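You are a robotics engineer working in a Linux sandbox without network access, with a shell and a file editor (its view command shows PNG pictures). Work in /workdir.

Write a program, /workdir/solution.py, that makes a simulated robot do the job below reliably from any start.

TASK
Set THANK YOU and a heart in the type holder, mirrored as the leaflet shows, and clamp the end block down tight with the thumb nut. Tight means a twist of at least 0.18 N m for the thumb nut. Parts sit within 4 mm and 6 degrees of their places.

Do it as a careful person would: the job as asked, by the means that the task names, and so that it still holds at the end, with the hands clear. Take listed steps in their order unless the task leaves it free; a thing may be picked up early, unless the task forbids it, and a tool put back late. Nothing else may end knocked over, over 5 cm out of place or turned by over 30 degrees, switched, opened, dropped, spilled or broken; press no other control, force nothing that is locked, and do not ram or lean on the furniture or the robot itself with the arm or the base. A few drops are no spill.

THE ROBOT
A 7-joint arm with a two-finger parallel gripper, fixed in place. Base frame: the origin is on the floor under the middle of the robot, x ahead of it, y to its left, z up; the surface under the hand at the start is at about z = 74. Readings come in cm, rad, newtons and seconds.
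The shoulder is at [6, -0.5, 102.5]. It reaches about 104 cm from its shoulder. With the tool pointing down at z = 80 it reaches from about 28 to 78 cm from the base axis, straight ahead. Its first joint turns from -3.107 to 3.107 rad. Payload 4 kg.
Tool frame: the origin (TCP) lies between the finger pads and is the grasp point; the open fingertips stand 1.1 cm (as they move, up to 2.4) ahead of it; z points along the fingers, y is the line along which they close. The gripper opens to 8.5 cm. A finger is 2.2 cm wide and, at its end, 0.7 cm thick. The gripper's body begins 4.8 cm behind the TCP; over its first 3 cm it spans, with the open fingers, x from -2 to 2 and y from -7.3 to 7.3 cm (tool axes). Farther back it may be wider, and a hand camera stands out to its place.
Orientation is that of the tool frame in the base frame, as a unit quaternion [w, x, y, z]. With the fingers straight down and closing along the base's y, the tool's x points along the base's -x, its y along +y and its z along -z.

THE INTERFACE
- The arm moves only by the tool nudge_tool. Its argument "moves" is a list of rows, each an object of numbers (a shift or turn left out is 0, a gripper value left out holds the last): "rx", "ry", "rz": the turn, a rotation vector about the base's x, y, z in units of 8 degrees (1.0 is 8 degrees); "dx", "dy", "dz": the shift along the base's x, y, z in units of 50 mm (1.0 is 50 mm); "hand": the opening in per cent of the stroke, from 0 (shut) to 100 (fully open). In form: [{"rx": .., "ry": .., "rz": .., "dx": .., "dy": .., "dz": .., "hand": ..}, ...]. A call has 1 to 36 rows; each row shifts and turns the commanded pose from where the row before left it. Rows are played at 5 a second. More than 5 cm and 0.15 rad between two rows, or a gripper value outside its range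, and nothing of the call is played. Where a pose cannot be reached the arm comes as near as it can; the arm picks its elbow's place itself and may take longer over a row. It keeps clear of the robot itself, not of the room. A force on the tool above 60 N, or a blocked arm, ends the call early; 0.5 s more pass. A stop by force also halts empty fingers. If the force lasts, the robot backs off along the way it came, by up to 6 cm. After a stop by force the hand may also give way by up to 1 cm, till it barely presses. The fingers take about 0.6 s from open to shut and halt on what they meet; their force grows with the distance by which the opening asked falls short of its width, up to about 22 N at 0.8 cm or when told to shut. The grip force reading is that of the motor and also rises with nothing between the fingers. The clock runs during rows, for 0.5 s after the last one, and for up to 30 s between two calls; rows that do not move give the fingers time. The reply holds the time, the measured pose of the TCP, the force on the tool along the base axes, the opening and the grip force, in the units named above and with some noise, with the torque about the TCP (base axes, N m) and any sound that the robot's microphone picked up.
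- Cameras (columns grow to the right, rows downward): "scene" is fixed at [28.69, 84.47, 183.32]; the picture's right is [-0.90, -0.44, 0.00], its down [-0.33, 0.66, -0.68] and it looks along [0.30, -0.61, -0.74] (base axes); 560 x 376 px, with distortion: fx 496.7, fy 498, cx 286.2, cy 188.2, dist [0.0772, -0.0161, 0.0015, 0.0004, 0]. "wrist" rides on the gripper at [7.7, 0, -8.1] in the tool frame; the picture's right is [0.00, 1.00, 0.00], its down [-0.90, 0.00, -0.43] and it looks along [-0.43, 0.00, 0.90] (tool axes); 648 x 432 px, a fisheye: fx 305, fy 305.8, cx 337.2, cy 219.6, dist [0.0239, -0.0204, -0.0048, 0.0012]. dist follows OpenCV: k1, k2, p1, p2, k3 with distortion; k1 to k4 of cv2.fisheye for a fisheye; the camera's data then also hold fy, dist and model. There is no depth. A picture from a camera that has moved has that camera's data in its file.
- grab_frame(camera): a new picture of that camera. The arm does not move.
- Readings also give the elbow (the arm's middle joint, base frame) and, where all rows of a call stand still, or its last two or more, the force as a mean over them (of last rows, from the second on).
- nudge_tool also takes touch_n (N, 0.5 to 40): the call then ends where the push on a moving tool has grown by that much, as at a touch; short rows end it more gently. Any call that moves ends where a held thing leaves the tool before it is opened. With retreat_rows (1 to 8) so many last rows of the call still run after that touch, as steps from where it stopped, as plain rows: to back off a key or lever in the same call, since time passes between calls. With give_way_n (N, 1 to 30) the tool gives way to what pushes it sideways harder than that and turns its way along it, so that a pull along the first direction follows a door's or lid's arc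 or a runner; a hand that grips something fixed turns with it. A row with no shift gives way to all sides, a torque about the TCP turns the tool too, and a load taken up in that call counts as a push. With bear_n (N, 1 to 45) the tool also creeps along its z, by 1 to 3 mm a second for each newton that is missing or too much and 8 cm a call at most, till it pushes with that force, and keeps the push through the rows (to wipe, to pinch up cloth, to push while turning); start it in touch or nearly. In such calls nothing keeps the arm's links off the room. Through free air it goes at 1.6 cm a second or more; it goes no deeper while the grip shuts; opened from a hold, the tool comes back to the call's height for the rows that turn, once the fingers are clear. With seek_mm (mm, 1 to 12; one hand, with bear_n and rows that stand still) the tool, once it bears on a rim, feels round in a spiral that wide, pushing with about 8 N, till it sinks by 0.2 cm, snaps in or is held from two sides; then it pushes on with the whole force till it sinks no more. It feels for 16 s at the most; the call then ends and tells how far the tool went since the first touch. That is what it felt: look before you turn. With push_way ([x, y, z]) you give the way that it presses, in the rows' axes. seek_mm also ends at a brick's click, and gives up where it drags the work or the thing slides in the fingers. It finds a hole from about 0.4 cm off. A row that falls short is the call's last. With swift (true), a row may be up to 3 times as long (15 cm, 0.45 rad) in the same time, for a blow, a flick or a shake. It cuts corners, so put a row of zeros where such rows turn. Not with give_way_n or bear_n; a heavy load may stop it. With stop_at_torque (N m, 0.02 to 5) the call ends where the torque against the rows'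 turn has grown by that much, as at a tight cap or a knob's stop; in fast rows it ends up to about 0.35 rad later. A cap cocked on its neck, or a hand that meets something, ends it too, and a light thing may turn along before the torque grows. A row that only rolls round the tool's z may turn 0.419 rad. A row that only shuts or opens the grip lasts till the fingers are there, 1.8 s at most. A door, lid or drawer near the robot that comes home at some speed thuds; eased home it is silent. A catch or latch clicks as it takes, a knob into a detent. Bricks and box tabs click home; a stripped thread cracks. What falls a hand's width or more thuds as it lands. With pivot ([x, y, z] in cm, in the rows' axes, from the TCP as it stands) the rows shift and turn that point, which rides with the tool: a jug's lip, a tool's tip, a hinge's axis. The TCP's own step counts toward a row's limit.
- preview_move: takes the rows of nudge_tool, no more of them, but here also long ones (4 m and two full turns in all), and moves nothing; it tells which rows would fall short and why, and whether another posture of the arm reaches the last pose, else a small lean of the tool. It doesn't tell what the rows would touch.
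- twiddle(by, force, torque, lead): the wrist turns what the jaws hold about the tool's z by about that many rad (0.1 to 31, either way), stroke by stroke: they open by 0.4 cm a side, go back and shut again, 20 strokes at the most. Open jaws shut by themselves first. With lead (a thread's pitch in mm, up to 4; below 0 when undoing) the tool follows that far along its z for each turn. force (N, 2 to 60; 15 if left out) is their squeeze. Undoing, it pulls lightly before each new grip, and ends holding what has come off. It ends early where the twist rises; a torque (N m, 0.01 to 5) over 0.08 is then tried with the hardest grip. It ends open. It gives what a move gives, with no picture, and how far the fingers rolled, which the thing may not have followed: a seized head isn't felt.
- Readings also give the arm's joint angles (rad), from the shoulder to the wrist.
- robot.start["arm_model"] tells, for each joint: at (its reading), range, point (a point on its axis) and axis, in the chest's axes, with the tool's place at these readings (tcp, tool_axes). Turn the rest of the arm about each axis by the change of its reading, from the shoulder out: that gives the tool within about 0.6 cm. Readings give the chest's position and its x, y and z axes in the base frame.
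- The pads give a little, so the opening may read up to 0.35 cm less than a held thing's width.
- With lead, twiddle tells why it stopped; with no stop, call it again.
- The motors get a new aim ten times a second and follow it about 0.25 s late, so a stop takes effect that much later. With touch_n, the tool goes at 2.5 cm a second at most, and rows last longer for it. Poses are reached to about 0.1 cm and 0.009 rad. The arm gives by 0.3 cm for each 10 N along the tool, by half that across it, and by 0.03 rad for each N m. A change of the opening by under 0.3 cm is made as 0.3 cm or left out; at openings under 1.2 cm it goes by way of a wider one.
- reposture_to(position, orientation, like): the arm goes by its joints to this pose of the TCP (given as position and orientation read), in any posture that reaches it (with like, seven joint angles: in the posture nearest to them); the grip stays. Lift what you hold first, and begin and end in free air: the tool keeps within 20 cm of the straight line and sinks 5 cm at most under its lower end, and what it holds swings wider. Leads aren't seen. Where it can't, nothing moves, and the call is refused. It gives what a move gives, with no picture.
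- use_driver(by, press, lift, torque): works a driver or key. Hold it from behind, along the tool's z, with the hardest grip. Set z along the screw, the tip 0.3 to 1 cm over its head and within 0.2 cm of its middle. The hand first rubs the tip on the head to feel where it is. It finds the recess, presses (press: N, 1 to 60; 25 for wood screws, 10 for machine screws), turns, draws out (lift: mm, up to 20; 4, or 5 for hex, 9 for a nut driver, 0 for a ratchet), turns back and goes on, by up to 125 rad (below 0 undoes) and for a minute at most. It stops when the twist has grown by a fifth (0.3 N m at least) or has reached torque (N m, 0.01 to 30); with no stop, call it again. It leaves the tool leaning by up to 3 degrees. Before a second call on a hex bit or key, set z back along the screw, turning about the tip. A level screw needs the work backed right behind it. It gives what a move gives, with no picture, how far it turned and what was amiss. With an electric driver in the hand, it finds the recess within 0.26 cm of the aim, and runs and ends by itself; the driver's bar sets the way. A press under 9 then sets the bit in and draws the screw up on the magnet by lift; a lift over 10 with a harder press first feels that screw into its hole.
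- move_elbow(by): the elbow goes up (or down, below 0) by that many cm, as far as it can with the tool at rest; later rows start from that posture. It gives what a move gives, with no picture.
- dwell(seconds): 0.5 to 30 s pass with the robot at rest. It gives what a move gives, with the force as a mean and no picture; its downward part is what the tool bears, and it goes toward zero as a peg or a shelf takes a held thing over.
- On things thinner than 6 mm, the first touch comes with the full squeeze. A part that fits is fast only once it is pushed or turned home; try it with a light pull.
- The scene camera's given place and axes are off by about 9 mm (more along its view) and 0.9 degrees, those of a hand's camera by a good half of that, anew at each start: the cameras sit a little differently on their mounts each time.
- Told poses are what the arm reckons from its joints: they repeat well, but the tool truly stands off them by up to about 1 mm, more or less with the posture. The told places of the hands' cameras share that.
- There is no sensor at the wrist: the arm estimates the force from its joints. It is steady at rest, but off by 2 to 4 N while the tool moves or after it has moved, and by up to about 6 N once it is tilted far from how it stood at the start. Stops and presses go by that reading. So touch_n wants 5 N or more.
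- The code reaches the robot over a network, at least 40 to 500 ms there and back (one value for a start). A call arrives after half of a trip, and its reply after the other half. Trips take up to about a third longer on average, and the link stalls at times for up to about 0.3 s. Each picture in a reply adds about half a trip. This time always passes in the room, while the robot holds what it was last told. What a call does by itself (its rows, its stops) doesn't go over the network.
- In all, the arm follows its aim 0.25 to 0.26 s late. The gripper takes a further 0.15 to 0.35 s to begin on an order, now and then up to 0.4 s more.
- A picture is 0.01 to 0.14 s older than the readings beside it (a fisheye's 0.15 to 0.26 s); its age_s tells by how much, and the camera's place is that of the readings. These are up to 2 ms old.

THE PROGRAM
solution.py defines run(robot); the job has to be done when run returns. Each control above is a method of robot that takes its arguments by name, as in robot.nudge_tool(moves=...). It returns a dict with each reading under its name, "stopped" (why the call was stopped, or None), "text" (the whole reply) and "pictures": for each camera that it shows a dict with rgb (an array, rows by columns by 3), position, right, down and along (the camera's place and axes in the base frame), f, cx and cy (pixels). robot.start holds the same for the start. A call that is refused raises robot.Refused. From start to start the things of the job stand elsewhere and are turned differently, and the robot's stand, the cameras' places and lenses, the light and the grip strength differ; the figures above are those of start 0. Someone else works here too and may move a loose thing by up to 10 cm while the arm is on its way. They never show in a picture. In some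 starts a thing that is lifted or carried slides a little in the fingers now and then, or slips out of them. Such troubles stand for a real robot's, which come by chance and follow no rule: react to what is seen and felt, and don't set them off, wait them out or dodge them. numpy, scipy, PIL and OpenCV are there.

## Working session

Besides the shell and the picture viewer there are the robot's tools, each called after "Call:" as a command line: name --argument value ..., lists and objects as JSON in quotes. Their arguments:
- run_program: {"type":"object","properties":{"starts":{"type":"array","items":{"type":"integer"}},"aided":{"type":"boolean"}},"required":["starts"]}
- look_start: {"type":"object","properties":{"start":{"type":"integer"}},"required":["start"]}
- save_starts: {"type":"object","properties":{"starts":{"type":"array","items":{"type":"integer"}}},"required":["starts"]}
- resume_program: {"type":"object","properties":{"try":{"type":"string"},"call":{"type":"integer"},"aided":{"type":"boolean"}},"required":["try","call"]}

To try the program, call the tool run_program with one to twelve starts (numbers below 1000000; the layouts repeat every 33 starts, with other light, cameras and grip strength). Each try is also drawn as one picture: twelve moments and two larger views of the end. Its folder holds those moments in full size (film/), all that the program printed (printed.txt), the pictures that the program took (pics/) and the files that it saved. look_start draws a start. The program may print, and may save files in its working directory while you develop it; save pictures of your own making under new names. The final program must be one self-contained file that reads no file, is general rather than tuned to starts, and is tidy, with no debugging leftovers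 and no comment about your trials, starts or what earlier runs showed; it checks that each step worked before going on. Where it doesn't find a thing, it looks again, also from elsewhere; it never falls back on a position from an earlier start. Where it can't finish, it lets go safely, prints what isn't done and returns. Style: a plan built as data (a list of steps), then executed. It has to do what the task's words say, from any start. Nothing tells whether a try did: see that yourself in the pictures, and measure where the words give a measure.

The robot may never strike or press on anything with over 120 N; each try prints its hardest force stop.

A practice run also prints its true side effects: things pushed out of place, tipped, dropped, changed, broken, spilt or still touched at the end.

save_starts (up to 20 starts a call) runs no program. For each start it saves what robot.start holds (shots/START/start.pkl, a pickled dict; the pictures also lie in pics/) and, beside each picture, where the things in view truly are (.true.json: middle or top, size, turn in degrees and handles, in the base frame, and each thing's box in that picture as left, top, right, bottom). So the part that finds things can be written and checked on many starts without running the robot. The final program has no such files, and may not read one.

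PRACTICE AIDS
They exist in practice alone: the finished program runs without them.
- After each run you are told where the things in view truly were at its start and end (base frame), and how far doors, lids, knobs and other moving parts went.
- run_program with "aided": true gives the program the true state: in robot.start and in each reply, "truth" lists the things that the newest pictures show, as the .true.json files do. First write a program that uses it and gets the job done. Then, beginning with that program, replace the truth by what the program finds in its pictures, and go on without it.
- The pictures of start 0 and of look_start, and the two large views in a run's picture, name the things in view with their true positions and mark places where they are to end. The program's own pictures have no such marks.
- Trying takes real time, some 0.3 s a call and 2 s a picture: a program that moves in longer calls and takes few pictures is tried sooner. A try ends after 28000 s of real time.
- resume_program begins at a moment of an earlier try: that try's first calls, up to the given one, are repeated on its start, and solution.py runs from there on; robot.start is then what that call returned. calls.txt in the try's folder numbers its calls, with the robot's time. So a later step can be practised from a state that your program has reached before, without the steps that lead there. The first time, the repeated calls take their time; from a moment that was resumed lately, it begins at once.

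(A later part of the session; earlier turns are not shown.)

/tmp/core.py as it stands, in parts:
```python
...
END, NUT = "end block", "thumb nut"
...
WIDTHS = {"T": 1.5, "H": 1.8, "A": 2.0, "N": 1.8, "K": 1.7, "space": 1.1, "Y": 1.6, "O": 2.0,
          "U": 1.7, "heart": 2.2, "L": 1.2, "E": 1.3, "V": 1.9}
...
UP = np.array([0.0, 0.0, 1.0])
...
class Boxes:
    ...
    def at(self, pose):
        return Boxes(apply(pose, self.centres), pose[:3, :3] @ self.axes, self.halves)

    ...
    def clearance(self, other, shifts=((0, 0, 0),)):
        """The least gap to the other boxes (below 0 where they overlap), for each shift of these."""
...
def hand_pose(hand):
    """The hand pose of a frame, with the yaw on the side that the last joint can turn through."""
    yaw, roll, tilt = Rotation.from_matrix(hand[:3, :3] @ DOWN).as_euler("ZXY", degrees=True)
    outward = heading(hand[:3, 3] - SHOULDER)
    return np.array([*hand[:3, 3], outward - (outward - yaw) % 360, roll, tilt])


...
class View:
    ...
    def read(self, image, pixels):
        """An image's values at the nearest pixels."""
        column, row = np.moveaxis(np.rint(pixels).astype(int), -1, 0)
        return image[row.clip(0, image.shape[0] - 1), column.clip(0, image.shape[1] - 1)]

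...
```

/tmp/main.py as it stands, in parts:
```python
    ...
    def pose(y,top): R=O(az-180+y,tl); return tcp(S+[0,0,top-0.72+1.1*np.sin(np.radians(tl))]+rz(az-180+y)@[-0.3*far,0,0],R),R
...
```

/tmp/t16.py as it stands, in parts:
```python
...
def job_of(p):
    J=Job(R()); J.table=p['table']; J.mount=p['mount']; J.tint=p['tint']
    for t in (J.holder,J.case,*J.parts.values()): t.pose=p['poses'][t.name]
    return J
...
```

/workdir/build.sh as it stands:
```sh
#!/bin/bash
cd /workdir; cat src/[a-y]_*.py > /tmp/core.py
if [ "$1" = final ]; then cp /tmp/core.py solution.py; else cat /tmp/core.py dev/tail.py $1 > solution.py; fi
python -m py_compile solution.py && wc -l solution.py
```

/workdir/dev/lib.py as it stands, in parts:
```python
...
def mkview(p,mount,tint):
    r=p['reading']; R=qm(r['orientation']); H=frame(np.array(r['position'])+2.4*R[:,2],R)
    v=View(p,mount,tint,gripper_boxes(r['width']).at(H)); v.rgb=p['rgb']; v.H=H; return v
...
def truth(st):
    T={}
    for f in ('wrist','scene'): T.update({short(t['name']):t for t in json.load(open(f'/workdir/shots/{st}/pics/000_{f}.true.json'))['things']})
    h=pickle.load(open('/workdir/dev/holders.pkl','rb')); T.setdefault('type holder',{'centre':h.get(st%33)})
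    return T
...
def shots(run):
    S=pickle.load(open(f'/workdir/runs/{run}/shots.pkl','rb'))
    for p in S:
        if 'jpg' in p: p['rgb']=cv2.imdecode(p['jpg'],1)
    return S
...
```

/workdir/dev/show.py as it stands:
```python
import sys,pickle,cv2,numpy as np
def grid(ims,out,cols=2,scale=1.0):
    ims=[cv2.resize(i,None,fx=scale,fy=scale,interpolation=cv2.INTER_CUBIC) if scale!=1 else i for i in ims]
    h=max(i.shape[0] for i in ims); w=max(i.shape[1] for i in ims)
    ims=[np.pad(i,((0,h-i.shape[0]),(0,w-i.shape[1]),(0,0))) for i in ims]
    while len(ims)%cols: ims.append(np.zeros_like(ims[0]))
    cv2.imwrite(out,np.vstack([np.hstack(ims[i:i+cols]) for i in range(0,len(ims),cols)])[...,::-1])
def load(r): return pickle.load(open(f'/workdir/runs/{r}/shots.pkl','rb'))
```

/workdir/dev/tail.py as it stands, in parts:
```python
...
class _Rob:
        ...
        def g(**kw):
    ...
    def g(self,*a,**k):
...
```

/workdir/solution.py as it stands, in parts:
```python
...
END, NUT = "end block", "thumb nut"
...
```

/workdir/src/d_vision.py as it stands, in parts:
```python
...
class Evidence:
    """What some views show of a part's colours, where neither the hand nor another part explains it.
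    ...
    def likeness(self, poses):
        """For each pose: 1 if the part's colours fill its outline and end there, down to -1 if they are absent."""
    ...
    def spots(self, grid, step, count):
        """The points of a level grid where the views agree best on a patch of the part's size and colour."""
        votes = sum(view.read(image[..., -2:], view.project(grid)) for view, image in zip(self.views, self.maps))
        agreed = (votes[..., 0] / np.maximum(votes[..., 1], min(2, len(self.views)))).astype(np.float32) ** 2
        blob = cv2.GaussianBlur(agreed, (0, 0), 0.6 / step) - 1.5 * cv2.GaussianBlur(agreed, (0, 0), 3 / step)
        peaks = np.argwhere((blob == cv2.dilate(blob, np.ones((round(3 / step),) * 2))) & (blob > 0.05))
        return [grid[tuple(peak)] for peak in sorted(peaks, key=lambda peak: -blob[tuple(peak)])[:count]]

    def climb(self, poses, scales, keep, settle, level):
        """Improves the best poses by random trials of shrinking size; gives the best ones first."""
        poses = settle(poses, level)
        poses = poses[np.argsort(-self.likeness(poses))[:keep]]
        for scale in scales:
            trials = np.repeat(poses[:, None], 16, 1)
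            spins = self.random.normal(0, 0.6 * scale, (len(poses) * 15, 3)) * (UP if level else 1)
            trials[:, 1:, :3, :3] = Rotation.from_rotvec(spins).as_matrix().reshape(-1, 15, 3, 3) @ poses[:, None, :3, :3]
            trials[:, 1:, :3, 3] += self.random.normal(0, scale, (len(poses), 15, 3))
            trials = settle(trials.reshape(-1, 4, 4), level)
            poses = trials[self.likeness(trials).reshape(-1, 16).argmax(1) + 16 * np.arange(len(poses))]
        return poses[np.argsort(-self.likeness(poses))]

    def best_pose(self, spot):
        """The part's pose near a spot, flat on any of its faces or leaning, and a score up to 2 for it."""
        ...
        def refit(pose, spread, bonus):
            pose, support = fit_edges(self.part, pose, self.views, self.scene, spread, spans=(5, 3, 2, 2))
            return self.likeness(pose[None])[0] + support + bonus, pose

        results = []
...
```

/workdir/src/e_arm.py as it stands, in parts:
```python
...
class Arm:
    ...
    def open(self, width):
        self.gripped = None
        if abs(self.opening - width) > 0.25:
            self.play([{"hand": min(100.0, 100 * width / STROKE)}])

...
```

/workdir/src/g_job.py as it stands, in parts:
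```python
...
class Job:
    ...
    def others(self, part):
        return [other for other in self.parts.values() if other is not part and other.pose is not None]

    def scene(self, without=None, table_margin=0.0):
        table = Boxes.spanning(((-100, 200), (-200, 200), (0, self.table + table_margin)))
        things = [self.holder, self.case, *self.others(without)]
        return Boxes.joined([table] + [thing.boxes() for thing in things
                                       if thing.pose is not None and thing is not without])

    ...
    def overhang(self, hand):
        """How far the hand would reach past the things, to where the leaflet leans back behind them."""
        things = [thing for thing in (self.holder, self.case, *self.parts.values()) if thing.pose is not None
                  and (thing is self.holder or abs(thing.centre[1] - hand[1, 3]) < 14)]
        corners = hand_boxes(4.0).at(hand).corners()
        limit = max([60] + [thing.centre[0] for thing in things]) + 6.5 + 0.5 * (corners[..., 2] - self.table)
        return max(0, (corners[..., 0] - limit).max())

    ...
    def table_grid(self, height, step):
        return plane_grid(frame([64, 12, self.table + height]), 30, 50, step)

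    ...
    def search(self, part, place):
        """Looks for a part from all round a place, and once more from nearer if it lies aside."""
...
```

```bash
cd /workdir && cat > /tmp/t31.py <<'E'
exec(open('/tmp/t16.py').read().split("if __name__")[0])
S=shots('014_start55')
for i in range(134,145):
    p=S[i]; J=job_of(p); v=mkview(p,J.mount,J.tint)
    print(i,p['call'],p['tag'],hand_pose(v.H),'%.1f'%J.overhang(v.H),[(t['centre'],t.get('yaw')) for t in p['truth'] if t['name']=='leaflet'],p['reading'].get('elbow'))
print([t for t in S[136]['truth']+S[0]['truth']+S[135]['truth'] if t['name']=='leaflet'][:1])
E
python /tmp/t31.py; grep -n "STOP" runs/014_start55/log.txt | tail -12; diff <(sed -n '/def overhang/,/def free_spots/p' /tmp/src_before_014/g_job.py) <(sed -n '/def overhang/,/def free_spots/p' src/g_job.py)
```

```text
134 439 search thumb nut [ 72.48  30.13  82.5  -37.33   0.18  -9.87] 0.0 [([92.6, 40.7, 87.3], -86.0)] [40.21, 18.9, 118.11]
135 441 search thumb nut [ 68.76  37.55  82.52 -30.85   0.13  -9.97] 0.0 [([92.6, 40.7, 87.3], -86.0)] [38.0, 22.59, 117.8]
136 443 search thumb nut [  82.81   39.03   81.33 -105.46   -0.31   50.02] 0.0 [([92.6, 40.7, 87.3], -86.0)] [47.0, 5.1, 110.4]
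137 445 search thumb nut [  83.76   46.61   81.35 -185.59   -0.22   50.35] 0.0 [([92.6, 40.7, 87.3], -86.0)] [32.8, 31.8, 109.18]
138 447 search thumb nut [  70.4    33.15   82.47 -265.59    0.19   -9.83] 0.0 [([92.6, 40.7, 87.3], -86.0)] [41.4, 17.1, 117.5]
139 449 search thumb nut [  74.57   23.49   82.53 -273.74    0.08   -9.82] 0.0 [([92.6, 40.7, 87.3], -86.0)] [43.41, 11.89, 117.59]
140 451 search thumb nut [  88.75   34.6    81.31 -193.77    0.18   49.95] 6.6 [([94.2, 41.5, 87.3], -84.0)] [36.01, 28.4, 110.39]
141 453 search thumb nut [  80.25   26.61   82.55 -113.64   -0.11   30.14] 0.0 [([94.2, 41.5, 87.3], -84.0)] [43.88, 5.2, 120.02]
142 455 search thumb nut [ 73.54  28.26  82.5  -38.89   0.14  -9.68] 0.0 [([94.2, 41.5, 87.3], -84.0)] [40.79, 18.21, 117.51]
143 457 search thumb nut [  43.54  -34.48   82.73 -103.4    -0.02    0.16] 0.0 [] [28.8, -14.11, 134.9]
144 459 search thumb nut [  44.65  -35.72   82.81 -178.28   -0.23    0.12] 0.0 [] [33.49, -11.2, 132.32]
[{'name': 'leaflet', 'centre': [92.6, 40.7, 87.3], 'size': [42.0, 19.3, 26.5], 'yaw': -86.0, 'tilt': 0, 'foot_top_z': [74.0, 100.5]}]
92:[325]   call 180 STOP row 16: the force on the tool changed by as muc [72.95, 23.01, 79.63] [-1.1, -0.7, 2.2] []
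132:[452]   call 256 STOP row 23: the force on the tool changed by as muc [73.0, 28.16, 78.61] [-0.1, 0.7, 1.2] []
156:[525]   call 303 STOP row 22: the force on the tool changed by as muc [73.07, 32.11, 79.3] [-1.4, 2.4, 0.4] []
159:[534]   call 308 STOP row 21: the force on the tool changed by as muc [73.04, 32.01, 79.19] [-1.4, 0.1, -0.6] []
162:[542]   call 313 STOP row 22: the force on the tool changed by as muc [72.93, 31.95, 79.13] [2.7, 1.2, -0.6] []
199:[634]   call 368 STOP row 11: the force on the tool changed by as muc [53.67, 19.78, 80.6] [2.8, 0.4, 1.8] []
9,377c9
<     def free_spot(self, part):
<         """A clear place on the table, on the robot's side of the holder."""
<         spots = apply(self.holder.pose, [(x, y, 0) for x in range(-24, 1, 3) for y in (-10, -13, -16, -19)])
<         things = self.scene(part)
<         things = Boxes(things.centres[1:], things.axes[1:], things.halves[1:])
<         room = part.solid.at(frame(UP)).clearance(things, spots)
<         return spots[np.argmax(room.clip(0, 9) - 0.2 * abs(np.linalg.norm(spots[:, :2] - SHOULDER[:2], axis=1) - 52))]
< 
<     # Getting about and looking.
< 
<     def cruise(self, end, step=3.5):
<         """Goes up, and across to over a hand pose, just high enough to clear everything on the way."""
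<         start, boxes, part, margin = self.arm.pose, hand_boxes(self.arm.opening), None, 1.5
<         if self.carried:
<             (part, hold), margin = self.carried, 0.7
<             boxes = Boxes.joined([boxes, part.solid.at(hold)])
<         scene, heights = self.scene(part), self.table + np.arange(0, 16, 0.2)
<         height = end[2]
<         for pose in np.linspace(start, end, 2 + int(max(abs(end - start)[:2].sum(), abs(end - start)[3:].sum() / 8))):
<             room = boxes.at(hand_frame(pose * [1, 1, 0, 1, 1, 1])).clearance(scene, heights[:, None] * UP)
<             height = max(height, heights[room < margin].max(initial=0) + 0.2)
<         path = [lifted(start, max(0, height - start[2])), lifted(end, height - end[2])]
<         self.arm.move(path, step, rest=1)
< 
<     def look(self):
<         picture = self.arm.robot.grab_frame(camera="wrist")["pictures"]["wrist"]
<         if self.tint is None:
<             self.tint = table_tint(picture["rgb"])
<         return View(picture, self.mount, self.tint, gripper_boxes(self.arm.opening).at(self.arm.frame))
< 
<     def look_at(self, target, turned, tilt=0, distance=19, slant=12):
<         """A view of a point, with the hand's yaw that far round from outward, or from as near to that as it gets."""
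<         outward = unit((target - SHOULDER) * [1, 1, 0])
<         sight = CAMERA + turn("y", -slant) @ UP * distance
<         for pull, lean in sorted(itertools.product(range(30), (0, 10, -10, 20, 30, 40, 50)),
<                                  key=lambda option: option[0] + 0.12 * abs(option[1])):
<             pose = np.r_[target - pull * outward, heading(outward) - turned, 0, tilt + lean]
<             pose[:3] -= hand_frame(pose)[:3, :3] @ sight
<             pose[2] = max(pose[2], self.table + 6.5)
<             if within_reach(pose) and not self.overhang(hand_frame(pose)):
<                 self.cruise(pose)
<                 break
<         return self.look()
< 
<     def sweep(self, again=False):
<         """Views of the whole table; when asked again, from other places."""
<         views = []
<         self.arm.open(STROKE)
<         for y in (46, 30, 14, -2, -18) if again else (40, 24, 8, -8, -24):
<             self.cruise(np.array([49, y, self.table + 19, -260, 0, 0] if again else [54, y, self.table + 22, -90, 0, 0]))
<             views.append(self.look())
<         return views
< 
<     def table_grid(self, height, step):
<         return plane_grid(frame([64, 12, self.table + height]), 30, 50, step)
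< 
<     # Finding things.
< 
<     def survey_case(self):
<         self.arm.go_home()
<         self.look()
<         for again in (False, True):
<             self.overview += self.sweep(again)
<             for patch in patches(self.overview, WOOD, self.table_grid(0.7, 0.25), 0.25, (25, 13.5))[:3]:
<                 if self.calibrate(frame([*patch[:2, 3], self.table], patch[:3, :3])):
<                     return
<         raise Failed("the type case with its letters wasn't found")
< 
<     def calibrate(self, case):
<         """Reads the glyphs in the case from all round, which gives the camera's mount and the table's height too."""
<         face = CASE_FLOOR + TYPE_HEIGHT + RELIEF
<         self.case.pose = case
<         self.arm.open(STROKE)
<         views = [self.look_at(apply(case, [x, 0, face]), *viewpoint) for x, *viewpoint in (
<             (5, 70, 0, 23), (0, 110, 25, 19), (-4, 150, 0, 17), (4, 190, 0, 23), (0, 230, -20, 21), (-5, 290, 0, 19),
<             (3, 260, 25, 23))]
<         tops = [case @ frame(face * UP, turn("z", spin)) for spin in (0, 180)]
<         readings = [[read_type(view, top) for view in views] for top in tops]
<         way = np.argmax([sum(score - 0.75 for found in way for _, score in found.values()) for way in readings])
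<         sightings = []
<         for name in GLYPHS:
<             seen = [(view, found[name][0]) for view, found in zip(views, readings[way]) if name in found]
<             middle = np.median([place for _, place in seen] or [np.zeros(3)], axis=0)
<             seen = [(view, name, view.project(place), middle) for view, place in seen
<                     if np.linalg.norm(place - middle) < 2.2]
<             sightings += seen if len(seen) >= 3 else []
<         if len(sightings) < 35:
<             self.case.pose = None
<             return False
<         mount, height, places, _ = adjust_mount(sightings, self.mount, self.table + face)
<         for _ in range(2):
<             for view in self.overview:
<                 view.remount(mount)
<             sightings = []
<             for (name, place), view in itertools.product(places.items(), views + self.overview):
<                 start = frame([*place, height], tops[way][:3, :3]) @ frame(-GLYPH_RISE * UP)
<                 if unit(view.eye - start[:3, 3])[2] > 0.6:
<                     pose, support = fit_edges(self.parts[name], start, [view], self.scene(), [0.3, 0.3, 0, 0, 0, 4])
<                     glyph = apply(pose, GLYPH_RISE * UP)
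<                     sightings += [(view, name, view.project(glyph), glyph)] * bool(support > 0.55)
<             if len(sightings) < 35:
<                 self.case.pose = None
<                 return False
<             mount, height, places, misfit = adjust_mount(sightings, mount, self.table + face)
<         self.mount, self.table = mount, height - face
<         for view in views + self.overview:
<             view.remount(mount)
<         self.case.pose = frame([*case[:2, 3], self.table], tops[way][:3, :3])
<         self.read_case(views)
<         return misfit < 0.6
< 
<     def read_case(self, views):
<         """Finds the case, and the blocks that stand in it, in views from nearby."""
<         grid = plane_grid(frame(self.case.centre + 0.9 * UP), 28, 28, 0.15)
<         for patch in patches(views, WOOD, grid, 0.15, (25, 13.5))[:1]:
<             spin = 0 if patch[:3, 0] @ self.case.pose[:3, 0] > 0 else 180
<             self.case.pose = frame([*patch[:2, 3], self.table], patch[:3, :3] @ turn("z", spin))
<         top = self.case.pose @ frame((CASE_FLOOR + TYPE_HEIGHT + RELIEF) * UP)
<         readings = [item for view in views for item in read_type(view, top).items()]
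<         blocks = [part for part in self.parts.values() if part.name in WIDTHS
<                   and not (part.name in LINE and self.holder.pose is not None and self.in_place(part, 0.4))]
<         for part in blocks:
<             part.pose = None
<         for name, (place, _) in sorted(readings, key=lambda item: -item[1][1]):
<             part = self.parts[name]
<             if part in blocks and part.pose is None:
<                 part.pose = frame(place - GLYPH_RISE * UP, top[:3, :3])
<                 if not self.track(part, views):
<                     part.pose = None
<         if self.parts["space"].pose is None:
<             self.spot(self.parts["space"], views, plane_grid(self.case.pose @ frame(1.5 * UP), 13, 8, 0.3))
< 
<     def survey_holder(self):
<         for again in (False, True):
<             if again:
<                 self.overview += self.sweep(again)
<             for stop in patches(self.overview, RED, self.table_grid(2.3, 0.15), 0.15, (1.6, 4.4))[:3]:
<                 yaw = channel_yaw(self.overview, stop[:3, 3] - 0.5 * UP)
<                 self.holder.pose = frame([*stop[:2, 3], self.table], turn("z", yaw)) @ frame([-0.7, 0, 0])
<                 self.arm.open(STROKE)
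<                 views = [self.look_at(apply(self.holder.pose, [x, 0, RAIL_TOP]), turned, distance=17)
<                          for x, turned in ((0, 220), (-2, 100), (-10, 110), (-19, 120), (-19, 200))]
<                 self.holder.pose, support = fit_edges(self.holder, self.holder.pose, views, self.scene(self.holder),
<                                                       [0.3, 0.3, 0, 0, 0, 1])
<                 if support > 0.5:
<                     for name in (END, NUT):
<                         self.spot(self.parts[name], self.overview + views, self.table_grid(0.8, 0.3))
<                     return
<                 self.holder.pose = None
<         raise Failed("the type holder wasn't found")
< 
<     def track(self, part, views):
<         """Corrects a part's pose by a little; says whether the views show it there."""
<         flat = abs(part.pose[2, :3]).max() > 0.9995
<         spread = [0.3, 0.3, 0, 0, 0, 5] if flat else [0.1, 0.1, 0.1, 2, 2, 2]
<         scene = self.scene(part)
<         pose, support = fit_edges(part, part.pose, views, scene, spread)
<         likeness = Evidence(part, views, [], scene).likeness(pose[None])[0] if support else 0
<         seen = support > 0.55 and support + max(likeness, -0.1) > 0.7
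<         if seen:
<             part.pose = pose
<         return seen
< 
<     def spot(self, part, views, grid):
<         """Searches the views for a part, however it lies, over a grid; says whether it is there."""
<         evidence = Evidence(part, views, self.others(part), self.scene(part))
<         spots = evidence.spots(grid, 0.3, 3) + evidence.spots(grid + 2.5 * UP, 0.3, 1)
<         score, pose = max(map(evidence.best_pose, spots), key=lambda result: result[0], default=(0, None))
<         if score > 1.05:
<             part.pose = pose
<         return score > 1.05
< 
<     def search(self, part, place):
<         """Looks for a part from all round a place, and once more from nearer if it lies aside."""
<         self.arm.open(STROKE)
<         for _ in range(2):
<             place = np.array([*place[:2], self.table + 1.5])
<             rounds = (60, 135, 215, 295) if self.arm.pose[3] > heading(place - SHOULDER) - 180 else (295, 215, 135, 60)
<             views = [self.look_at(place, turned, distance=20, slant=27) for turned in rounds]
<             nearby = [other for other in self.others(part) if np.linalg.norm(other.centre - place) < 10]
<             gone = [other for other in nearby if not self.track(other, views) and other.name in GLYPHS]
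<             if len(gone) >= max(2, 0.6 * len(nearby)) and np.linalg.norm(place - self.case.centre) < 15:
<                 self.read_case(views)
<             if not self.spot(part, views, plane_grid(frame(place - 0.5 * UP), 14, 14, 0.3)):
<                 return False
<             if np.linalg.norm((part.centre - place)[:2]) < 4:
<                 break
<             place = part.centre
<         return True
< 
<     def find(self, part):
<         """Looks for a part where it was last, then over the whole table."""
<         if part.pose is not None and self.search(part, part.centre):
<             return
<         for again in (False, True):
<             evidence = Evidence(part, self.sweep(again), self.others(part), self.scene(part))
<             if any(self.search(part, spot) for spot in evidence.spots(self.table_grid(1.0, 0.3), 0.3, 4)):
<                 return
<         raise Failed(f"the {part.name} wasn't found")
< 
<     # Moving parts.
< 
<     def place(self, name):
<         """Brings a part to its place in the holder, by as many grips as it takes."""
<         part, lost, misses = self.parts[name], self.parts[name].pose is None, 0
<         for _ in range(12):
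<             try:
<                 if lost:
<                     self.find(part)
<                     lost = False
<                 if self.in_place(part):
<                     return
<                 transfer = self.choose(part, misses)
<                 if self.pick(part, transfer):
<                     self.put(part, transfer)
<                     lost = not self.track(part, [self.look()])
<             except Missed:
<                 self.let_go()
<                 lost, misses = True, misses + 1
<                 if misses % 3 == 0:
<                     self.arm.go_home()
<         raise Failed(f"the {name} wouldn't go to its place")
< 
<     def choose(self, part, misses):
<         """The best way to move a part that the arm can follow; after repeated misses, another one."""
<         ways = transfers(part, self.goal(part), self.free_spot(part), self.scene(part, 0.2), self.overhang)
<         usable = []
<         for transfer in itertools.islice(ways, 40):
<             pick, put = (hand_pose(pose @ np.linalg.inv(transfer.hold)) for pose in (part.pose, transfer.target))
<             if self.arm.can_follow([lifted(pick, 4), pick, lifted(pick, 4), lifted(put, 4), put]):
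<                 usable.append(transfer)
<                 if len(usable) >= misses:
<                     break
<         if not usable:
<             raise Missed(f"no way to grip the {part.name}")
<         return usable[-1]
< 
<     def pick(self, part, transfer):
<         """Grips a part, after a last look at it. Gives False if it has shifted, so that the grip needs new thought."""
<         def grip_pose(back=0.0):
<             pose = hand_pose(part.pose @ np.linalg.inv(transfer.hold))
<             return pose + np.r_[turn("ZX", pose[3:5]) @ UP * back, 0, 0, 0]
< 
<         expected = part.centre.copy()
<         self.arm.open(transfer.width + FINGER_PLAY)
<         self.cruise(grip_pose(4.0))
<         if not self.track(part, [self.look()]):
<             raise Missed(f"the {part.name} isn't where it was")
<         if np.linalg.norm(part.centre - expected) > 0.5:
<             return False
<         self.arm.move([grip_pose(3.0), grip_pose()], 0.45, touch_n=8)
<         if not self.arm.grip(transfer.width):
<             raise Missed(f"the fingers didn't meet the {part.name}")
<         self.carried = part, transfer.hold
<         self.check_hold(self.look(), [0.15, 0.05, 0.08, 0, 0.5, 0], (0,))
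<         return True
< 
<     def check_hold(self, view, spread, slides):
<         """Measures how the carried part sits between the fingers, where it may have slid."""
<         part, hold = self.carried
<         level = turn("z", self.arm.pose[3])
<         fits = [fit_edges(part, frame(-slide * UP) @ self.arm.frame @ hold, [view], self.scene(part), spread, level,
<                           (4, 3, 2, 2)) for slide in slides]
<         pose, support = fits[np.argmax([support - 0.1 * slide for (_, support), slide in zip(fits, slides)])]
<         if support > 0.45:
<             self.carried = part, np.linalg.inv(self.arm.frame) @ pose
< 
<     def put(self, part, transfer):
<         """Carries the held part to its target, lowers it by feel, and lets go."""
<         def hand_at(shift):
<             target = self.holder.pose @ frame(shift) @ local
<             return hand_pose(target @ np.linalg.inv(self.carried[1]))
< 
<         local = np.linalg.inv(self.holder.pose) @ transfer.target
<         typeset = transfer.into_holder and part.name in LINE
<         depth = (RAIL_TOP if typeset else STUD_TOP) - (local[2, 3] - part.size[2] / 2) if transfer.into_holder else 0.6
<         aims = [(-0.35, 0), (-0.4, 0.1), (-0.4, -0.1), (-0.6, 0), (-0.5, 0.2), (-0.5, -0.2)] if typeset else (
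<             [(0, 0)] + oval(0.09, 0.09, count=6) + oval(0.18, 0.18, count=8))
<         for x, y in aims:
<             self.cruise(hand_at([x, y, depth + 0.5]), 1.3)
<             view = self.look()
<             self.check_hold(view, [0.06, 0.06, 0.3, 0, 2.5, 0], (0, 0.3, 0.6))
<             if transfer.into_holder:
<                 self.refit_holder(view, part)
<             seat = hand_at([x, y, 0])
<             self.arm.move_exactly(lifted(seat, max(self.arm.pose[2] - seat[2] - 0.3, depth + 0.3)), 0.5)
<             self.arm.lower(seat[2] + (0.2 if typeset else -0.1))
<             if self.arm.frame[2, 3] - seat[2] < min(0.65 * depth, 1.0) or not transfer.into_holder:
<                 break
<         else:
<             raise Missed(f"the {part.name} doesn't go in")
<         if typeset:
<             self.arm.slide(hand_at([0, y, 0])[:3], self.holder.pose[:3, 0])
<             self.arm.lower(seat[2] - 0.1)
<         self.release(self.holder.pose @ local, transfer.width)
< 
<     def refit_holder(self, view, carried):
<         """Takes out the arm's small error in this posture, by the holder as it looks from here."""
<         blockers = Boxes.joined([self.scene(self.holder), carried.solid.at(self.arm.frame @ self.carried[1])])
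<         pose, support = fit_edges(self.holder, self.holder.pose, [view], blockers, [0.03, 0.05, 0, 0, 0, 0.02],
<                                   self.holder.pose[:3, :3], (3, 3, 2))
<         if support > 0.5:
<             self.holder.pose = pose
< 
<     def release(self, pose, width):
<         self.carried[0].pose, self.carried = pose, None
<         self.arm.open(width + FINGER_PLAY)
<         self.arm.move([lifted(self.arm.pose, 4.5)], 1.0, rest=1)
< 
<     def let_go(self):
<         """Leaves the hand empty and clear: a part still in it is set down on the table."""
<         try:
<             if self.carried and self.arm.gripped:
<                 part, hold = self.carried
<                 pose = resting(part, (self.arm.frame @ hold)[:3, :3], self.free_spot(part))
<                 down = hand_pose(pose @ np.linalg.inv(hold))
<                 self.cruise(lifted(down, 1.5), 1.3)
<                 self.arm.feel([lifted(down, -0.3)], 0.15, touch_n=6)
<                 return self.release(pose, self.arm.opening)
<         except Missed:
<             pass
<         if self.carried:
<             part, hold = self.carried
<             part.pose, self.carried = self.arm.frame @ hold, None
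<         self.arm.open(self.arm.opening + 0.6 if self.arm.opening > 0.5 else 0)
<         self.arm.feel([lifted(self.arm.pose, max(0.5, self.table + 8 - self.arm.pose[2]))], 1.0)
< 
<     def check(self, names):
<         """Looks along the holder at the parts that are set. Till the end block is on, it mends what is amiss."""
<         self.arm.open(STROKE)
<         views = [self.look_at(apply(self.holder.pose, [x, 0, 3]), 120, distance=17, slant=20) for x in (-4, -11, -18)]
<         parts = [self.parts[name] for name in names]
<         amiss = [part for part in parts if not (self.track(part, views) and self.in_place(part, 0.3))]
<         if amiss and END in names:
<             raise Failed("not seen in place: " + ", ".join(part.name for part in amiss))
<         for part in amiss:
<             self.find(part)
<             self.place(part.name)
< 
<     def tighten(self):
<         """Runs the nut down stroke by stroke, and on in short steps till it takes the twist aimed at."""
<         turner = Turner(self.arm, apply(self.holder.pose, [STUD_X, 0, FLOOR + TYPE_HEIGHT + RELIEF + 0.15]))
<         self.arm.open(Turner.OPEN)
<         self.cruise(lifted(turner.pose_at(turner.half), 2.5))
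<         self.arm.move([turner.pose_at(turner.half)], 0.4, touch_n=8)
<         tight, slips = False, 0
<         while not tight and turner.turned < 3 * 360 * THREAD_TRAVEL / PITCH:
<             if turner.stroke() and turner.turned < 360 * (THREAD_TRAVEL / PITCH + 0.5):
<                 continue
<             twists = turner.strain()
<             slips += np.mean(twists) > TIGHT
<             tight = np.mean(twists[-4:]) > TWIST_AIM or slips >= 5
<         self.arm.move([lifted(self.arm.pose, 4.5)], 1.0)
<         self.parts[NUT].pose = self.goal(self.parts[NUT]) @ frame(-THREAD_TRAVEL * UP)
<         if not tight:
<             raise Failed("the thumb nut didn't come tight")
< 
< 
< def run(robot):
<     job = Job(robot)
<     for number, (_, step, arguments) in enumerate(PLAN):
<         try:
<             getattr(job, step)(*arguments)
<         except (Failed, Missed, robot.Refused) as trouble:
<             print(f"Stopped: {trouble}.\nNot done:", "; ".join(title for title, _, _ in PLAN[number:]))
<             job.let_go()
<             return
<     job.arm.feel([lifted(job.arm.pose, 4)], 2.0)
<     print("The line is set and the thumb nut is tight.")
---
>     def free_spots(self, part):
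```

```bash
cd /workdir && cat > /tmp/t31.py <<'E'
exec(open('/tmp/t16.py').read().split("if __name__")[0])
S=shots('014_start55')
for i in (135,136,140):
    p=S[i]; print(i,{n:q[:3,3].round(1).tolist() for n,q in p['poses'].items() if q is not None and q[0,3]>74}, p['poses'][NUT][:3,3])
E
python /tmp/t31.py; grep -nE "SEARCH|spot|RAISE" runs/014_start55/log.txt | tail -12 | cut -c1-170; grep -n "def overhang" -A7 runs/014_start55/solution.py | cut -c1-150
```

```text
135 {'thumb nut': [92.9, 48.6, 76.6]} [92.86 48.62 76.63]
136 {'thumb nut': [92.9, 48.6, 76.6]} [92.86 48.62 76.63]
140 {'thumb nut': [92.9, 48.6, 76.6]} [92.86 48.62 76.63]
251:[849]   spot thumb nut False [92.86 48.62 76.63] y93.4 up[-0.   -0.93 -0.38] TRUE [73.1, 36.3, 77.6] y78.0 t180
252:[849] SEARCH thumb nut [ 43.3  -35.8   75.03] call 455 shot 143
257:[874]   spot thumb nut False [92.86 48.62 76.63] y93.4 up[-0.   -0.93 -0.38] TRUE [73.1, 36.3, 77.6] y78.0 t180
258:[899] SEARCH thumb nut [70.9  15.2  75.03] call 473 shot 152
268:[913]   spot thumb nut False [92.86 48.62 76.63] y93.4 up[-0.   -0.93 -0.38] TRUE [73.1, 36.3, 77.6] y78.0 t180
269:[913] SEARCH thumb nut [70.9  36.5  75.03] call 481 shot 156
279:[938]   spot thumb nut False [92.86 48.62 76.63] y93.4 up[-0.   -0.93 -0.38] TRUE [73.1, 36.3, 77.6] y78.0 t180
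280:[938] SEARCH thumb nut [92.8  60.8  75.03] call 489 shot 160
285:[960]   spot thumb nut False [92.86 48.62 76.63] y93.4 up[-0.   -0.93 -0.38] TRUE [73.1, 36.3, 77.6] y78.0 t180
286:[960] SEARCH thumb nut [70.9  34.4  75.03] call 495 shot 164
298:[984]   spot thumb nut False [92.86 48.62 76.63] y93.4 up[-0.   -0.93 -0.38] TRUE [73.1, 36.3, 77.6] y78.0 t180
299:[984] RAISE Failed the thumb nut wasn't found in place
998:    def overhang(self, hand):
999-        """How far the hand would reach past the things, to where the leaflet leans back behind them."""
1000-        things = [thing for thing in (self.holder, self.case, *self.parts.values()) if thing.pose is not None
1001-                  and (thing is self.holder or abs(thing.centre[1] - hand[1, 3]) < 14)]
1002-        corners = hand_boxes(4.0).at(hand).corners()
1003-        limit = max([60] + [thing.centre[0] for thing in things]) + 6.5 + 0.5 * (corners[..., 2] - self.table)
1004-        return max(0, (corners[..., 0] - limit).max())
1005-
```

```bash
cd /workdir && cat > /tmp/t32.py <<'E'
exec(open('/workdir/dev/lib.py').read())
for st in range(33):
    T=truth(st); h=T['type holder']['centre']; l=T.get('leaflet'); c=T.get('type case')
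    mx=max([(t['centre'][0],n) for n,t in T.items() if n in (*WIDTHS,END,NUT)])
    print(st,h[:2],l and (np.round(np.subtract(l['centre'][:2],h[:2]),0).tolist(),l.get('yaw')),c and c['centre'][:2],round(mx[0]-h[0],1),mx[1])
E
python /tmp/t32.py
```

```text
0 [68.  17.2] None [67.2, -16.2] 8.4 end block
1 [73.  27.2] None [70.0, -6.1] 5.4 O
2 [73.  17.2] None None 10.9 thumb nut
3 [73.  32.2] None None 7.4 thumb nut
4 [63.  17.2] None [63.3, -12.2] 16.3 end block
5 [63.0, 17.2] None None -4.1 O
6 [63.0, 22.2] None [58.0, -9.5] 8.6 thumb nut
7 [68.0, 17.2] None None 8.0 thumb nut
8 [68.  27.2] None [61.2, -1.6] 0.0 O
9 [73.  17.2] None None 10.0 end block
10 [68.  22.2] None [62.5, -6.4] 2.2 thumb nut
11 [68.0, 22.2] None [69.8, -9.6] 12.8 thumb nut
12 [63.  27.2] None [53.7, -2.6] 14.2 end block
13 [73.  22.2] None [69.0, -10.9] 3.6 O
14 [68.0, 17.2] None None 8.0 thumb nut
15 [63.  17.2] None [60.6, -14.0] 6.5 thumb nut
16 [63.0, 17.2] None None 8.8 O
17 [73.  17.2] None [72.8, -13.7] 11.2 thumb nut
18 [73.  17.2] None None 5.6 end block
19 [68.  32.2] None [60.6, 1.9] 7.8 end block
20 [73.  27.2] None [61.1, -1.7] 11.2 end block
21 [73.  17.2] None [65.9, -15.3] 8.5 thumb nut
22 [73.  27.2] None [63.2, -5.0] -2.3 heart
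23 [63.  12.2] None [58.4, -18.7] 4.1 O
24 [68.0, 22.2] None None 7.9 thumb nut
25 [68.  32.2] None None 11.6 end block
26 [63.0, 27.2] None [54.0, -3.2] 8.0 thumb nut
27 [63.  12.2] None [55.6, -17.1] 8.2 end block
28 [63.0, 27.2] None None 8.2 thumb nut
29 [63.  27.2] None [54.6, -4.1] 8.3 thumb nut
30 [73.  22.2] None [65.0, -9.7] 7.8 thumb nut
31 [63.  27.2] None [54.4, -4.5] 2.1 thumb nut
32 [63.  17.2] None [67.8, -11.5] 11.3 end block
```

```bash
cd /workdir && cat > /tmp/t32.py <<'E'
import pickle,glob,numpy as np
seen=set()
for f in sorted(glob.glob('runs/0*/shots.pkl')):
    st=int(f.split('start')[1].split('/')[0])%33
    if st in seen: continue
    try: S=pickle.load(open(f,'rb'))
    except Exception: continue
    T={}
    for p in S:
        for t in (p.get('truth') or []) if isinstance(p,dict) else []: T.setdefault(t['name'],t)
    if 'leaflet' not in T or 'type holder' not in T: continue
    seen.add(st); h=np.array(T['type holder']['centre'][:2]); g=lambda n:np.round(T[n]['centre'][:2]-h).astype(int).tolist() if n in T else None
    print(st,h.tolist(),'leaf',g('leaflet'),T['leaflet']['yaw'],'end',g('end block'),'nut',g('thumb nut'),'case',g('type case'))
E
python /tmp/t32.py
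```

```text
0 [68.0, 17.2] leaf [27, 8] -94.0 end [8, 10] nut [6, 21] case [-1, -33]
6 [63.0, 22.2] leaf [25, -8] -86.0 end [-11, 1] nut [9, 17] case [-5, -32]
5 [63.0, 17.2] leaf [28, 11] -99.0 end [-12, 0] nut [-12, 16] case [-10, -29]
10 [68.0, 22.2] leaf [26, -13] -78.0 end [-17, -3] nut [2, 26] case [-6, -29]
12 [63.0, 27.2] leaf [30, 2] -92.0 end [14, 19] nut [8, -7] case [-9, -30]
15 [63.0, 17.2] leaf [27, -7] -91.0 end [-10, 5] nut [6, 14] case [-2, -31]
16 [63.0, 17.2] leaf [27, 4] -80.0 end [7, 18] nut [-9, 9] case [2, -29]
23 [63.0, 12.2] leaf [25, 6] -95.0 end [-18, -5] nut [-14, 16] case [-5, -31]
26 [63.0, 27.2] leaf [26, 12] -76.0 end [-18, -9] nut [8, 7] case [-9, -30]
27 [63.0, 12.2] leaf [28, 9] -80.0 end [8, 2] nut [-15, 2] case [-7, -29]
29 [63.0, 27.2] leaf [26, -11] -97.0 end [-9, 5] nut [8, -8] case [-8, -31]
4 [63.0, 17.2] leaf [30, -2] -92.0 end [16, -5] nut [-6, 22] case [0, -29]
3 [73.0, 32.2] leaf [23, 6] -92.0 end [-11, 5] nut [7, 2] case [-4, -33]
17 [73.0, 17.2] leaf [28, -5] -81.0 end [6, 20] nut [11, 26] case [0, -31]
19 [68.0, 32.2] leaf [22, -3] -88.0 end [8, 27] nut [-6, 21] case [-7, -30]
20 [73.0, 27.2] leaf [29, -4] -83.0 end [11, 5] nut [6, 31] case [-12, -29]
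9 [73.0, 17.2] leaf [22, -7] -89.0 end [10, 20] nut [6, -18] case [-6, -30]
8 [68.0, 27.2] leaf [22, -11] -106.0 end [-12, 12] nut [0, 27] case [-7, -29]
11 [68.0, 22.2] leaf [30, -3] -93.0 end [9, 22] nut [13, 14] case [2, -32]
13 [73.0, 22.2] leaf [28, -7] -90.0 end [-12, 21] nut [-1, 20] case [-4, -33]
14 [68.0, 17.2] leaf [24, 4] -99.0 end [-10, 25] nut [8, 4] case [1, -34]
18 [73.0, 17.2] leaf [28, 0] -87.0 end [6, 17] nut [-9, -1] case [-7, -33]
22 [73.0, 27.2] leaf [20, 14] -86.0 end [-11, 10] nut [-8, 1] case [-10, -32]
25 [68.0, 32.2] leaf [28, -2] -95.0 end [12, 18] nut [-4, 18] case [-6, -29]
30 [73.0, 22.2] leaf [30, -1] -90.0 end [-7, 9] nut [8, 6] case [-8, -32]
1 [73.0, 27.2] leaf [28, -2] -98.0 end [4, 18] nut [-8, 11] case [-3, -33]
2 [73.0, 17.2] leaf [27, -6] -84.0 end [10, -4] nut [11, 22] case [-3, -30]
21 [73.0, 17.2] leaf [30, -5] -93.0 end [8, -8] nut [8, -1] case [-7, -32]
24 [68.0, 22.2] leaf [27, 5] -91.0 end [-21, 14] nut [8, 3] case [-3, -32]
28 [63.0, 27.2] leaf [26, -11] -84.0 end [-9, 10] nut [8, 8] case [0, -29]
31 [63.0, 27.2] leaf [20, 12] -82.0 end [-10, 4] nut [2, 21] case [-9, -32]
32 [63.0, 17.2] leaf [26, 0] -91.0 end [11, 8] nut [-11, -7] case [5, -29]
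```

```bash
cd /workdir && python - <<'E'
import glob,re,numpy as np
good=[];bad=[]
for f in sorted(glob.glob('runs/01[3-5]*/log.txt')):
    c=[]
    for l in open(f):
        m=re.search(r'cand (.+?) \[.*?\] (-?[\d.]+) \[(.*?)\]',l)
        if m: c.append((float(m[2]),np.array(m[3].split(),float),m[1])); continue
        m=re.search(r'spot .* TRUE \[(.*?)\]',l)
        if m:
            t=np.array(m[1].split(','),float)
            for s,p,n in c: (good if np.linalg.norm(p-t)<1.0 else bad).append((s,n,f[5:16],p.round(0).tolist()))
        if ' spot ' in l: c=[]
print(len(good),*sorted(good)[:14],sep='\n'); print(len(bad),*sorted(bad,reverse=True)[:14],sep='\n')
E
```

```text
230
(0.41, 'thumb nut', '014_start55', [73.0, 36.0, 78.0])
(0.43, 'thumb nut', '014_start55', [73.0, 36.0, 78.0])
(0.45, 'thumb nut', '014_start55', [73.0, 36.0, 78.0])
(0.47, 'thumb nut', '014_start55', [73.0, 36.0, 78.0])
(0.58, 'thumb nut', '014_start50', [73.0, 26.0, 78.0])
(0.65, 'thumb nut', '014_start50', [73.0, 26.0, 78.0])
(0.67, 'thumb nut', '014_start50', [73.0, 26.0, 78.0])
(0.67, 'thumb nut', '014_start50', [73.0, 26.0, 78.0])
(0.71, 'thumb nut', '014_start50', [73.0, 26.0, 78.0])
(0.73, 'thumb nut', '014_start50', [73.0, 26.0, 78.0])
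(0.94, 'thumb nut', '014_start50', [73.0, 26.0, 78.0])
(0.94, 'thumb nut', '014_start50', [73.0, 26.0, 78.0])
(0.98, 'end block', '014_start46', [61.0, 43.0, 75.0])
(0.99, 'thumb nut', '014_start50', [73.0, 26.0, 78.0])
247
(1.15, 'thumb nut', '014_start55', [58.0, 24.0, 75.0])
(1.15, 'thumb nut', '014_start55', [58.0, 24.0, 74.0])
(1.09, 'thumb nut', '014_start55', [93.0, 49.0, 77.0])
(1.05, 'end block', '015_start61', [82.0, 31.0, 79.0])
(1.05, 'end block', '013_start9/', [91.0, 23.0, 77.0])
(1.03, 'thumb nut', '014_start55', [94.0, 49.0, 76.0])
(1.01, 'end block', '014_start41', [90.0, 32.0, 79.0])
(1.0, 'thumb nut', '014_start55', [87.0, 56.0, 80.0])
(0.99, 'thumb nut', '014_start55', [88.0, 24.0, 78.0])
(0.98, 'end block', '015_start65', [84.0, 32.0, 79.0])
(0.94, 'end block', '015_start55', [88.0, 28.0, 79.0])
(0.93, 'end block', '015_start64', [81.0, 34.0, 77.0])
(0.93, 'end block', '014_start42', [91.0, 24.0, 79.0])
(0.88, 'thumb nut', '015_start64', [81.0, 35.0, 77.0])
```

```bash
cd /workdir && python - <<'E'
import glob,re,numpy as np
best=[];bad=[]
for f in sorted(glob.glob('runs/01[3-5]*/log.txt')):
    c=[]
    for l in open(f):
        m=re.search(r'cand (.+?) \[.*?\] (-?[\d.]+) \[(.*?)\]',l)
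        if m: c.append((float(m[2]),np.array(m[3].split(),float),m[1])); continue
        m=re.search(r'spot .* TRUE \[(.*?)\]',l)
        if m and not ('014_start5' in f and 'nut' in l):
            t=np.array(m[1].split(','),float)
            g=[(s,n,f[5:16]) for s,p,n in c if np.linalg.norm(p-t)<1.0]
            if g: best.append(max(g))
            bad+=[(s,n,round(p[2],1)) for s,p,n in c if np.linalg.norm(p-t)>=1.0 and p[2]<75.8]
        if ' spot ' in l: c=[]
print(len(best),sorted(best)[:12]); print(sorted(bad,reverse=True)[:10])
E
grep -n "58\.[0-9]* *2[34]\.[0-9]* *7[45]" runs/014_start55/log.txt | cut -c1-190 | head
```

```text
123 [(0.98, 'end block', '014_start46'), (1.0, 'thumb nut', '013_start17'), (1.06, 'thumb nut', '013_start20'), (1.08, 'end block', '013_start19'), (1.08, 'thumb nut', '013_start17'), (1.08, 'thumb nut', '014_start42'), (1.08, 'thumb nut', '014_start46'), (1.09, 'thumb nut', '015_start50'), (1.12, 'thumb nut', '014_start41'), (1.16, 'end block', '015_start57'), (1.19, 'end block', '013_start17'), (1.19, 'end block', '014_start47')]
[(0.88, 'thumb nut', np.float64(75.6)), (0.81, 'end block', np.float64(74.7)), (0.8, 'end block', np.float64(75.5)), (0.79, 'end block', np.float64(74.8)), (0.78, 'thumb nut', np.float64(75.7)), (0.78, 'end block', np.float64(75.6)), (0.75, 'end block', np.float64(75.8)), (0.74, 'thumb nut', np.float64(75.5)), (0.74, 'end block', np.float64(75.5)), (0.73, 'end block', np.float64(75.7))]
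207:[678]     cand thumb nut [58.5 24.  75. ] 1.15 [57.83 23.85 74.83] y-67.2 up[ 0.  0. -1.]
```

```bash
cd /workdir && python - <<'E'
p='src/d_vision.py'; s=open(p).read()
s=s.replace('''            return self.likeness(pose[None])[0] + support + bonus, pose
''','''            afloat = self.part.solid.at(pose).clearance(self.scene)[0] > 0.4
            return self.likeness(pose[None])[0] + support + bonus - 0.5 * afloat, pose
''')
open(p,'w').write(s)
E
cat > /tmp/t33.py <<'E'
exec(open('/tmp/t16.py').read().split("if __name__")[0])
run=sys.argv[1]; S=shots(run); k=[i for i,p in enumerate(S) if p['tag'].startswith('pick')][0]
J=job_of(S[k]); T={}
for p in S[:k]:
    for t in p['truth'] or []: T[t['name']]=np.array(t['centre'])
V=[mkview(p,J.mount,J.tint) for p in S[1:k] if p['tag'].split()[0] in('sweep','holder')]
J.parts[END].pose=J.parts[NUT].pose=None; out=[run]
for n in (END,NUT):
    part=J.parts[n]; ev=Evidence(part,V,J.others(part),J.scene(part)); g=J.table_grid(0.8,0.3)
    R_=[ev.best_pose(s) for s in ev.spots(g,0.3,3)+ev.spots(g+2.5*UP,0.3,1)]
    ok=[r for r in R_ if np.linalg.norm(r[1][:3,3]-T[n])<1]; no=[r for r in R_ if np.linalg.norm(r[1][:3,3]-T[n])>=1]
    out+=[n[:3],'true %.2f'%max([r[0] for r in ok],default=-1),'false %.2f'%max([r[0] for r in no],default=-1),'|']
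    if ok: part.pose=max(ok,key=lambda r:r[0])[1]
print(*out)
E
nproc; ls -d runs/01[45]_* runs/013_start{9,17,19,20} | xargs -n1 basename | OMP_NUM_THREADS=1 xargs -P 4 -n1 python /tmp/t33.py
```

```text
2
013_start19 end true 1.08 false 0.67 | thu true 1.26 false 0.73 |
013_start17 end true 1.57 false 0.67 | thu true 1.32 false 0.49 |
013_start20 end true 1.51 false 0.65 | thu true 1.08 false 0.41 |
013_start9 end true 1.53 false 0.65 | thu true 1.49 false 0.48 |
014_start41 end true 1.42 false 0.73 | thu true 1.12 false 0.75 |
014_start42 end true 1.22 false 0.52 | thu true 1.28 false 0.48 |
014_start46 end true 0.98 false 0.59 | thu true 1.24 false 0.55 |
014_start44 end true 1.30 false 0.71 | thu true 1.44 false 0.54 |
014_start47 end true 1.19 false 0.71 | thu true 1.65 false 0.60 |
014_start50 end true 1.39 false 0.75 | thu true 1.10 false 0.53 |
014_start55 end true 1.48 false 0.62 | thu true 1.47 false 0.71 |
014_start51 end true 1.30 false 0.62 | thu true 1.53 false 0.49 |
014_start58 end true 1.37 false 0.65 | thu true 1.35 false 0.50 |
014_start63 end true 1.27 false 0.74 | thu true 1.75 false 0.46 |
014_start67 end true 1.43 false 0.67 | thu true 1.54 false 0.51 |
014_start68 end true 1.82 false 0.65 | thu true 1.34 false 0.51 |
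015_start50 end true 1.45 false 0.73 | thu true 1.09 false 0.53 |
015_start51 end true 1.24 false 0.60 | thu true 1.46 false 0.46 |
015_start55 end true 1.42 false 0.58 | thu true 1.40 false 0.88 |
015_start54 end true 1.74 false 0.81 | thu true 1.76 false 0.38 |
Still running in the background as job /tmp/bash_jobs.1000/824aadc50590 (pid 6904).
```

```bash
cd /workdir && kill -- -$(cat /tmp/bash_jobs.1000/824aadc50590/pid); sed -i 's/if score > 1.05:/if score > 1.0:/; s/return score > 1.05/return score > 1.0/' src/g_job.py && cat src/[a-y]_*.py > /tmp/core.py; awk 'length>120{print FILENAME":"FNR": "$0}' src/*.py; python -m pyflakes /tmp/core.py; python - <<'E'
import ast,re,collections
s=open('/tmp/core.py').read(); t=ast.parse(s)
names=[n.name for n in ast.walk(t) if isinstance(n,(ast.FunctionDef,ast.ClassDef))]+[x.id for n in t.body if isinstance(n,ast.Assign) for tg in n.targets for x in ast.walk(tg) if isinstance(x,ast.Name)]
print([n for n in names if len(re.findall(r'\b'+n+r'\b',s))<2])
E
```

```text
src/d_vision.py:187:             trials[:, 1:, :3, :3] = Rotation.from_rotvec(spins).as_matrix().reshape(-1, 15, 3, 3) @ poses[:, None, :3, :3]
['run']
python3.13: No module named pyflakes
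```

```bash
cd /workdir && python - <<'E'
p='src/d_vision.py'; s=open(p).read()
s=s.replace('''            spins = self.random.normal(0, 0.6 * scale, (len(poses) * 15, 3)) * (UP if level else 1)
            trials[:, 1:, :3, :3] = Rotation.from_rotvec(spins).as_matrix().reshape(-1, 15, 3, 3) @ poses[:, None, :3, :3]
''','''            spins = self.random.normal(0, 0.6 * scale, (len(poses) * 15, 3)) * (UP if level else 1)
            spins = Rotation.from_rotvec(spins).as_matrix().reshape(-1, 15, 3, 3)
            trials[:, 1:, :3, :3] = spins @ poses[:, None, :3, :3]
''')
open(p,'w').write(s)
E
./build.sh
```

```text
1542 solution.py
```

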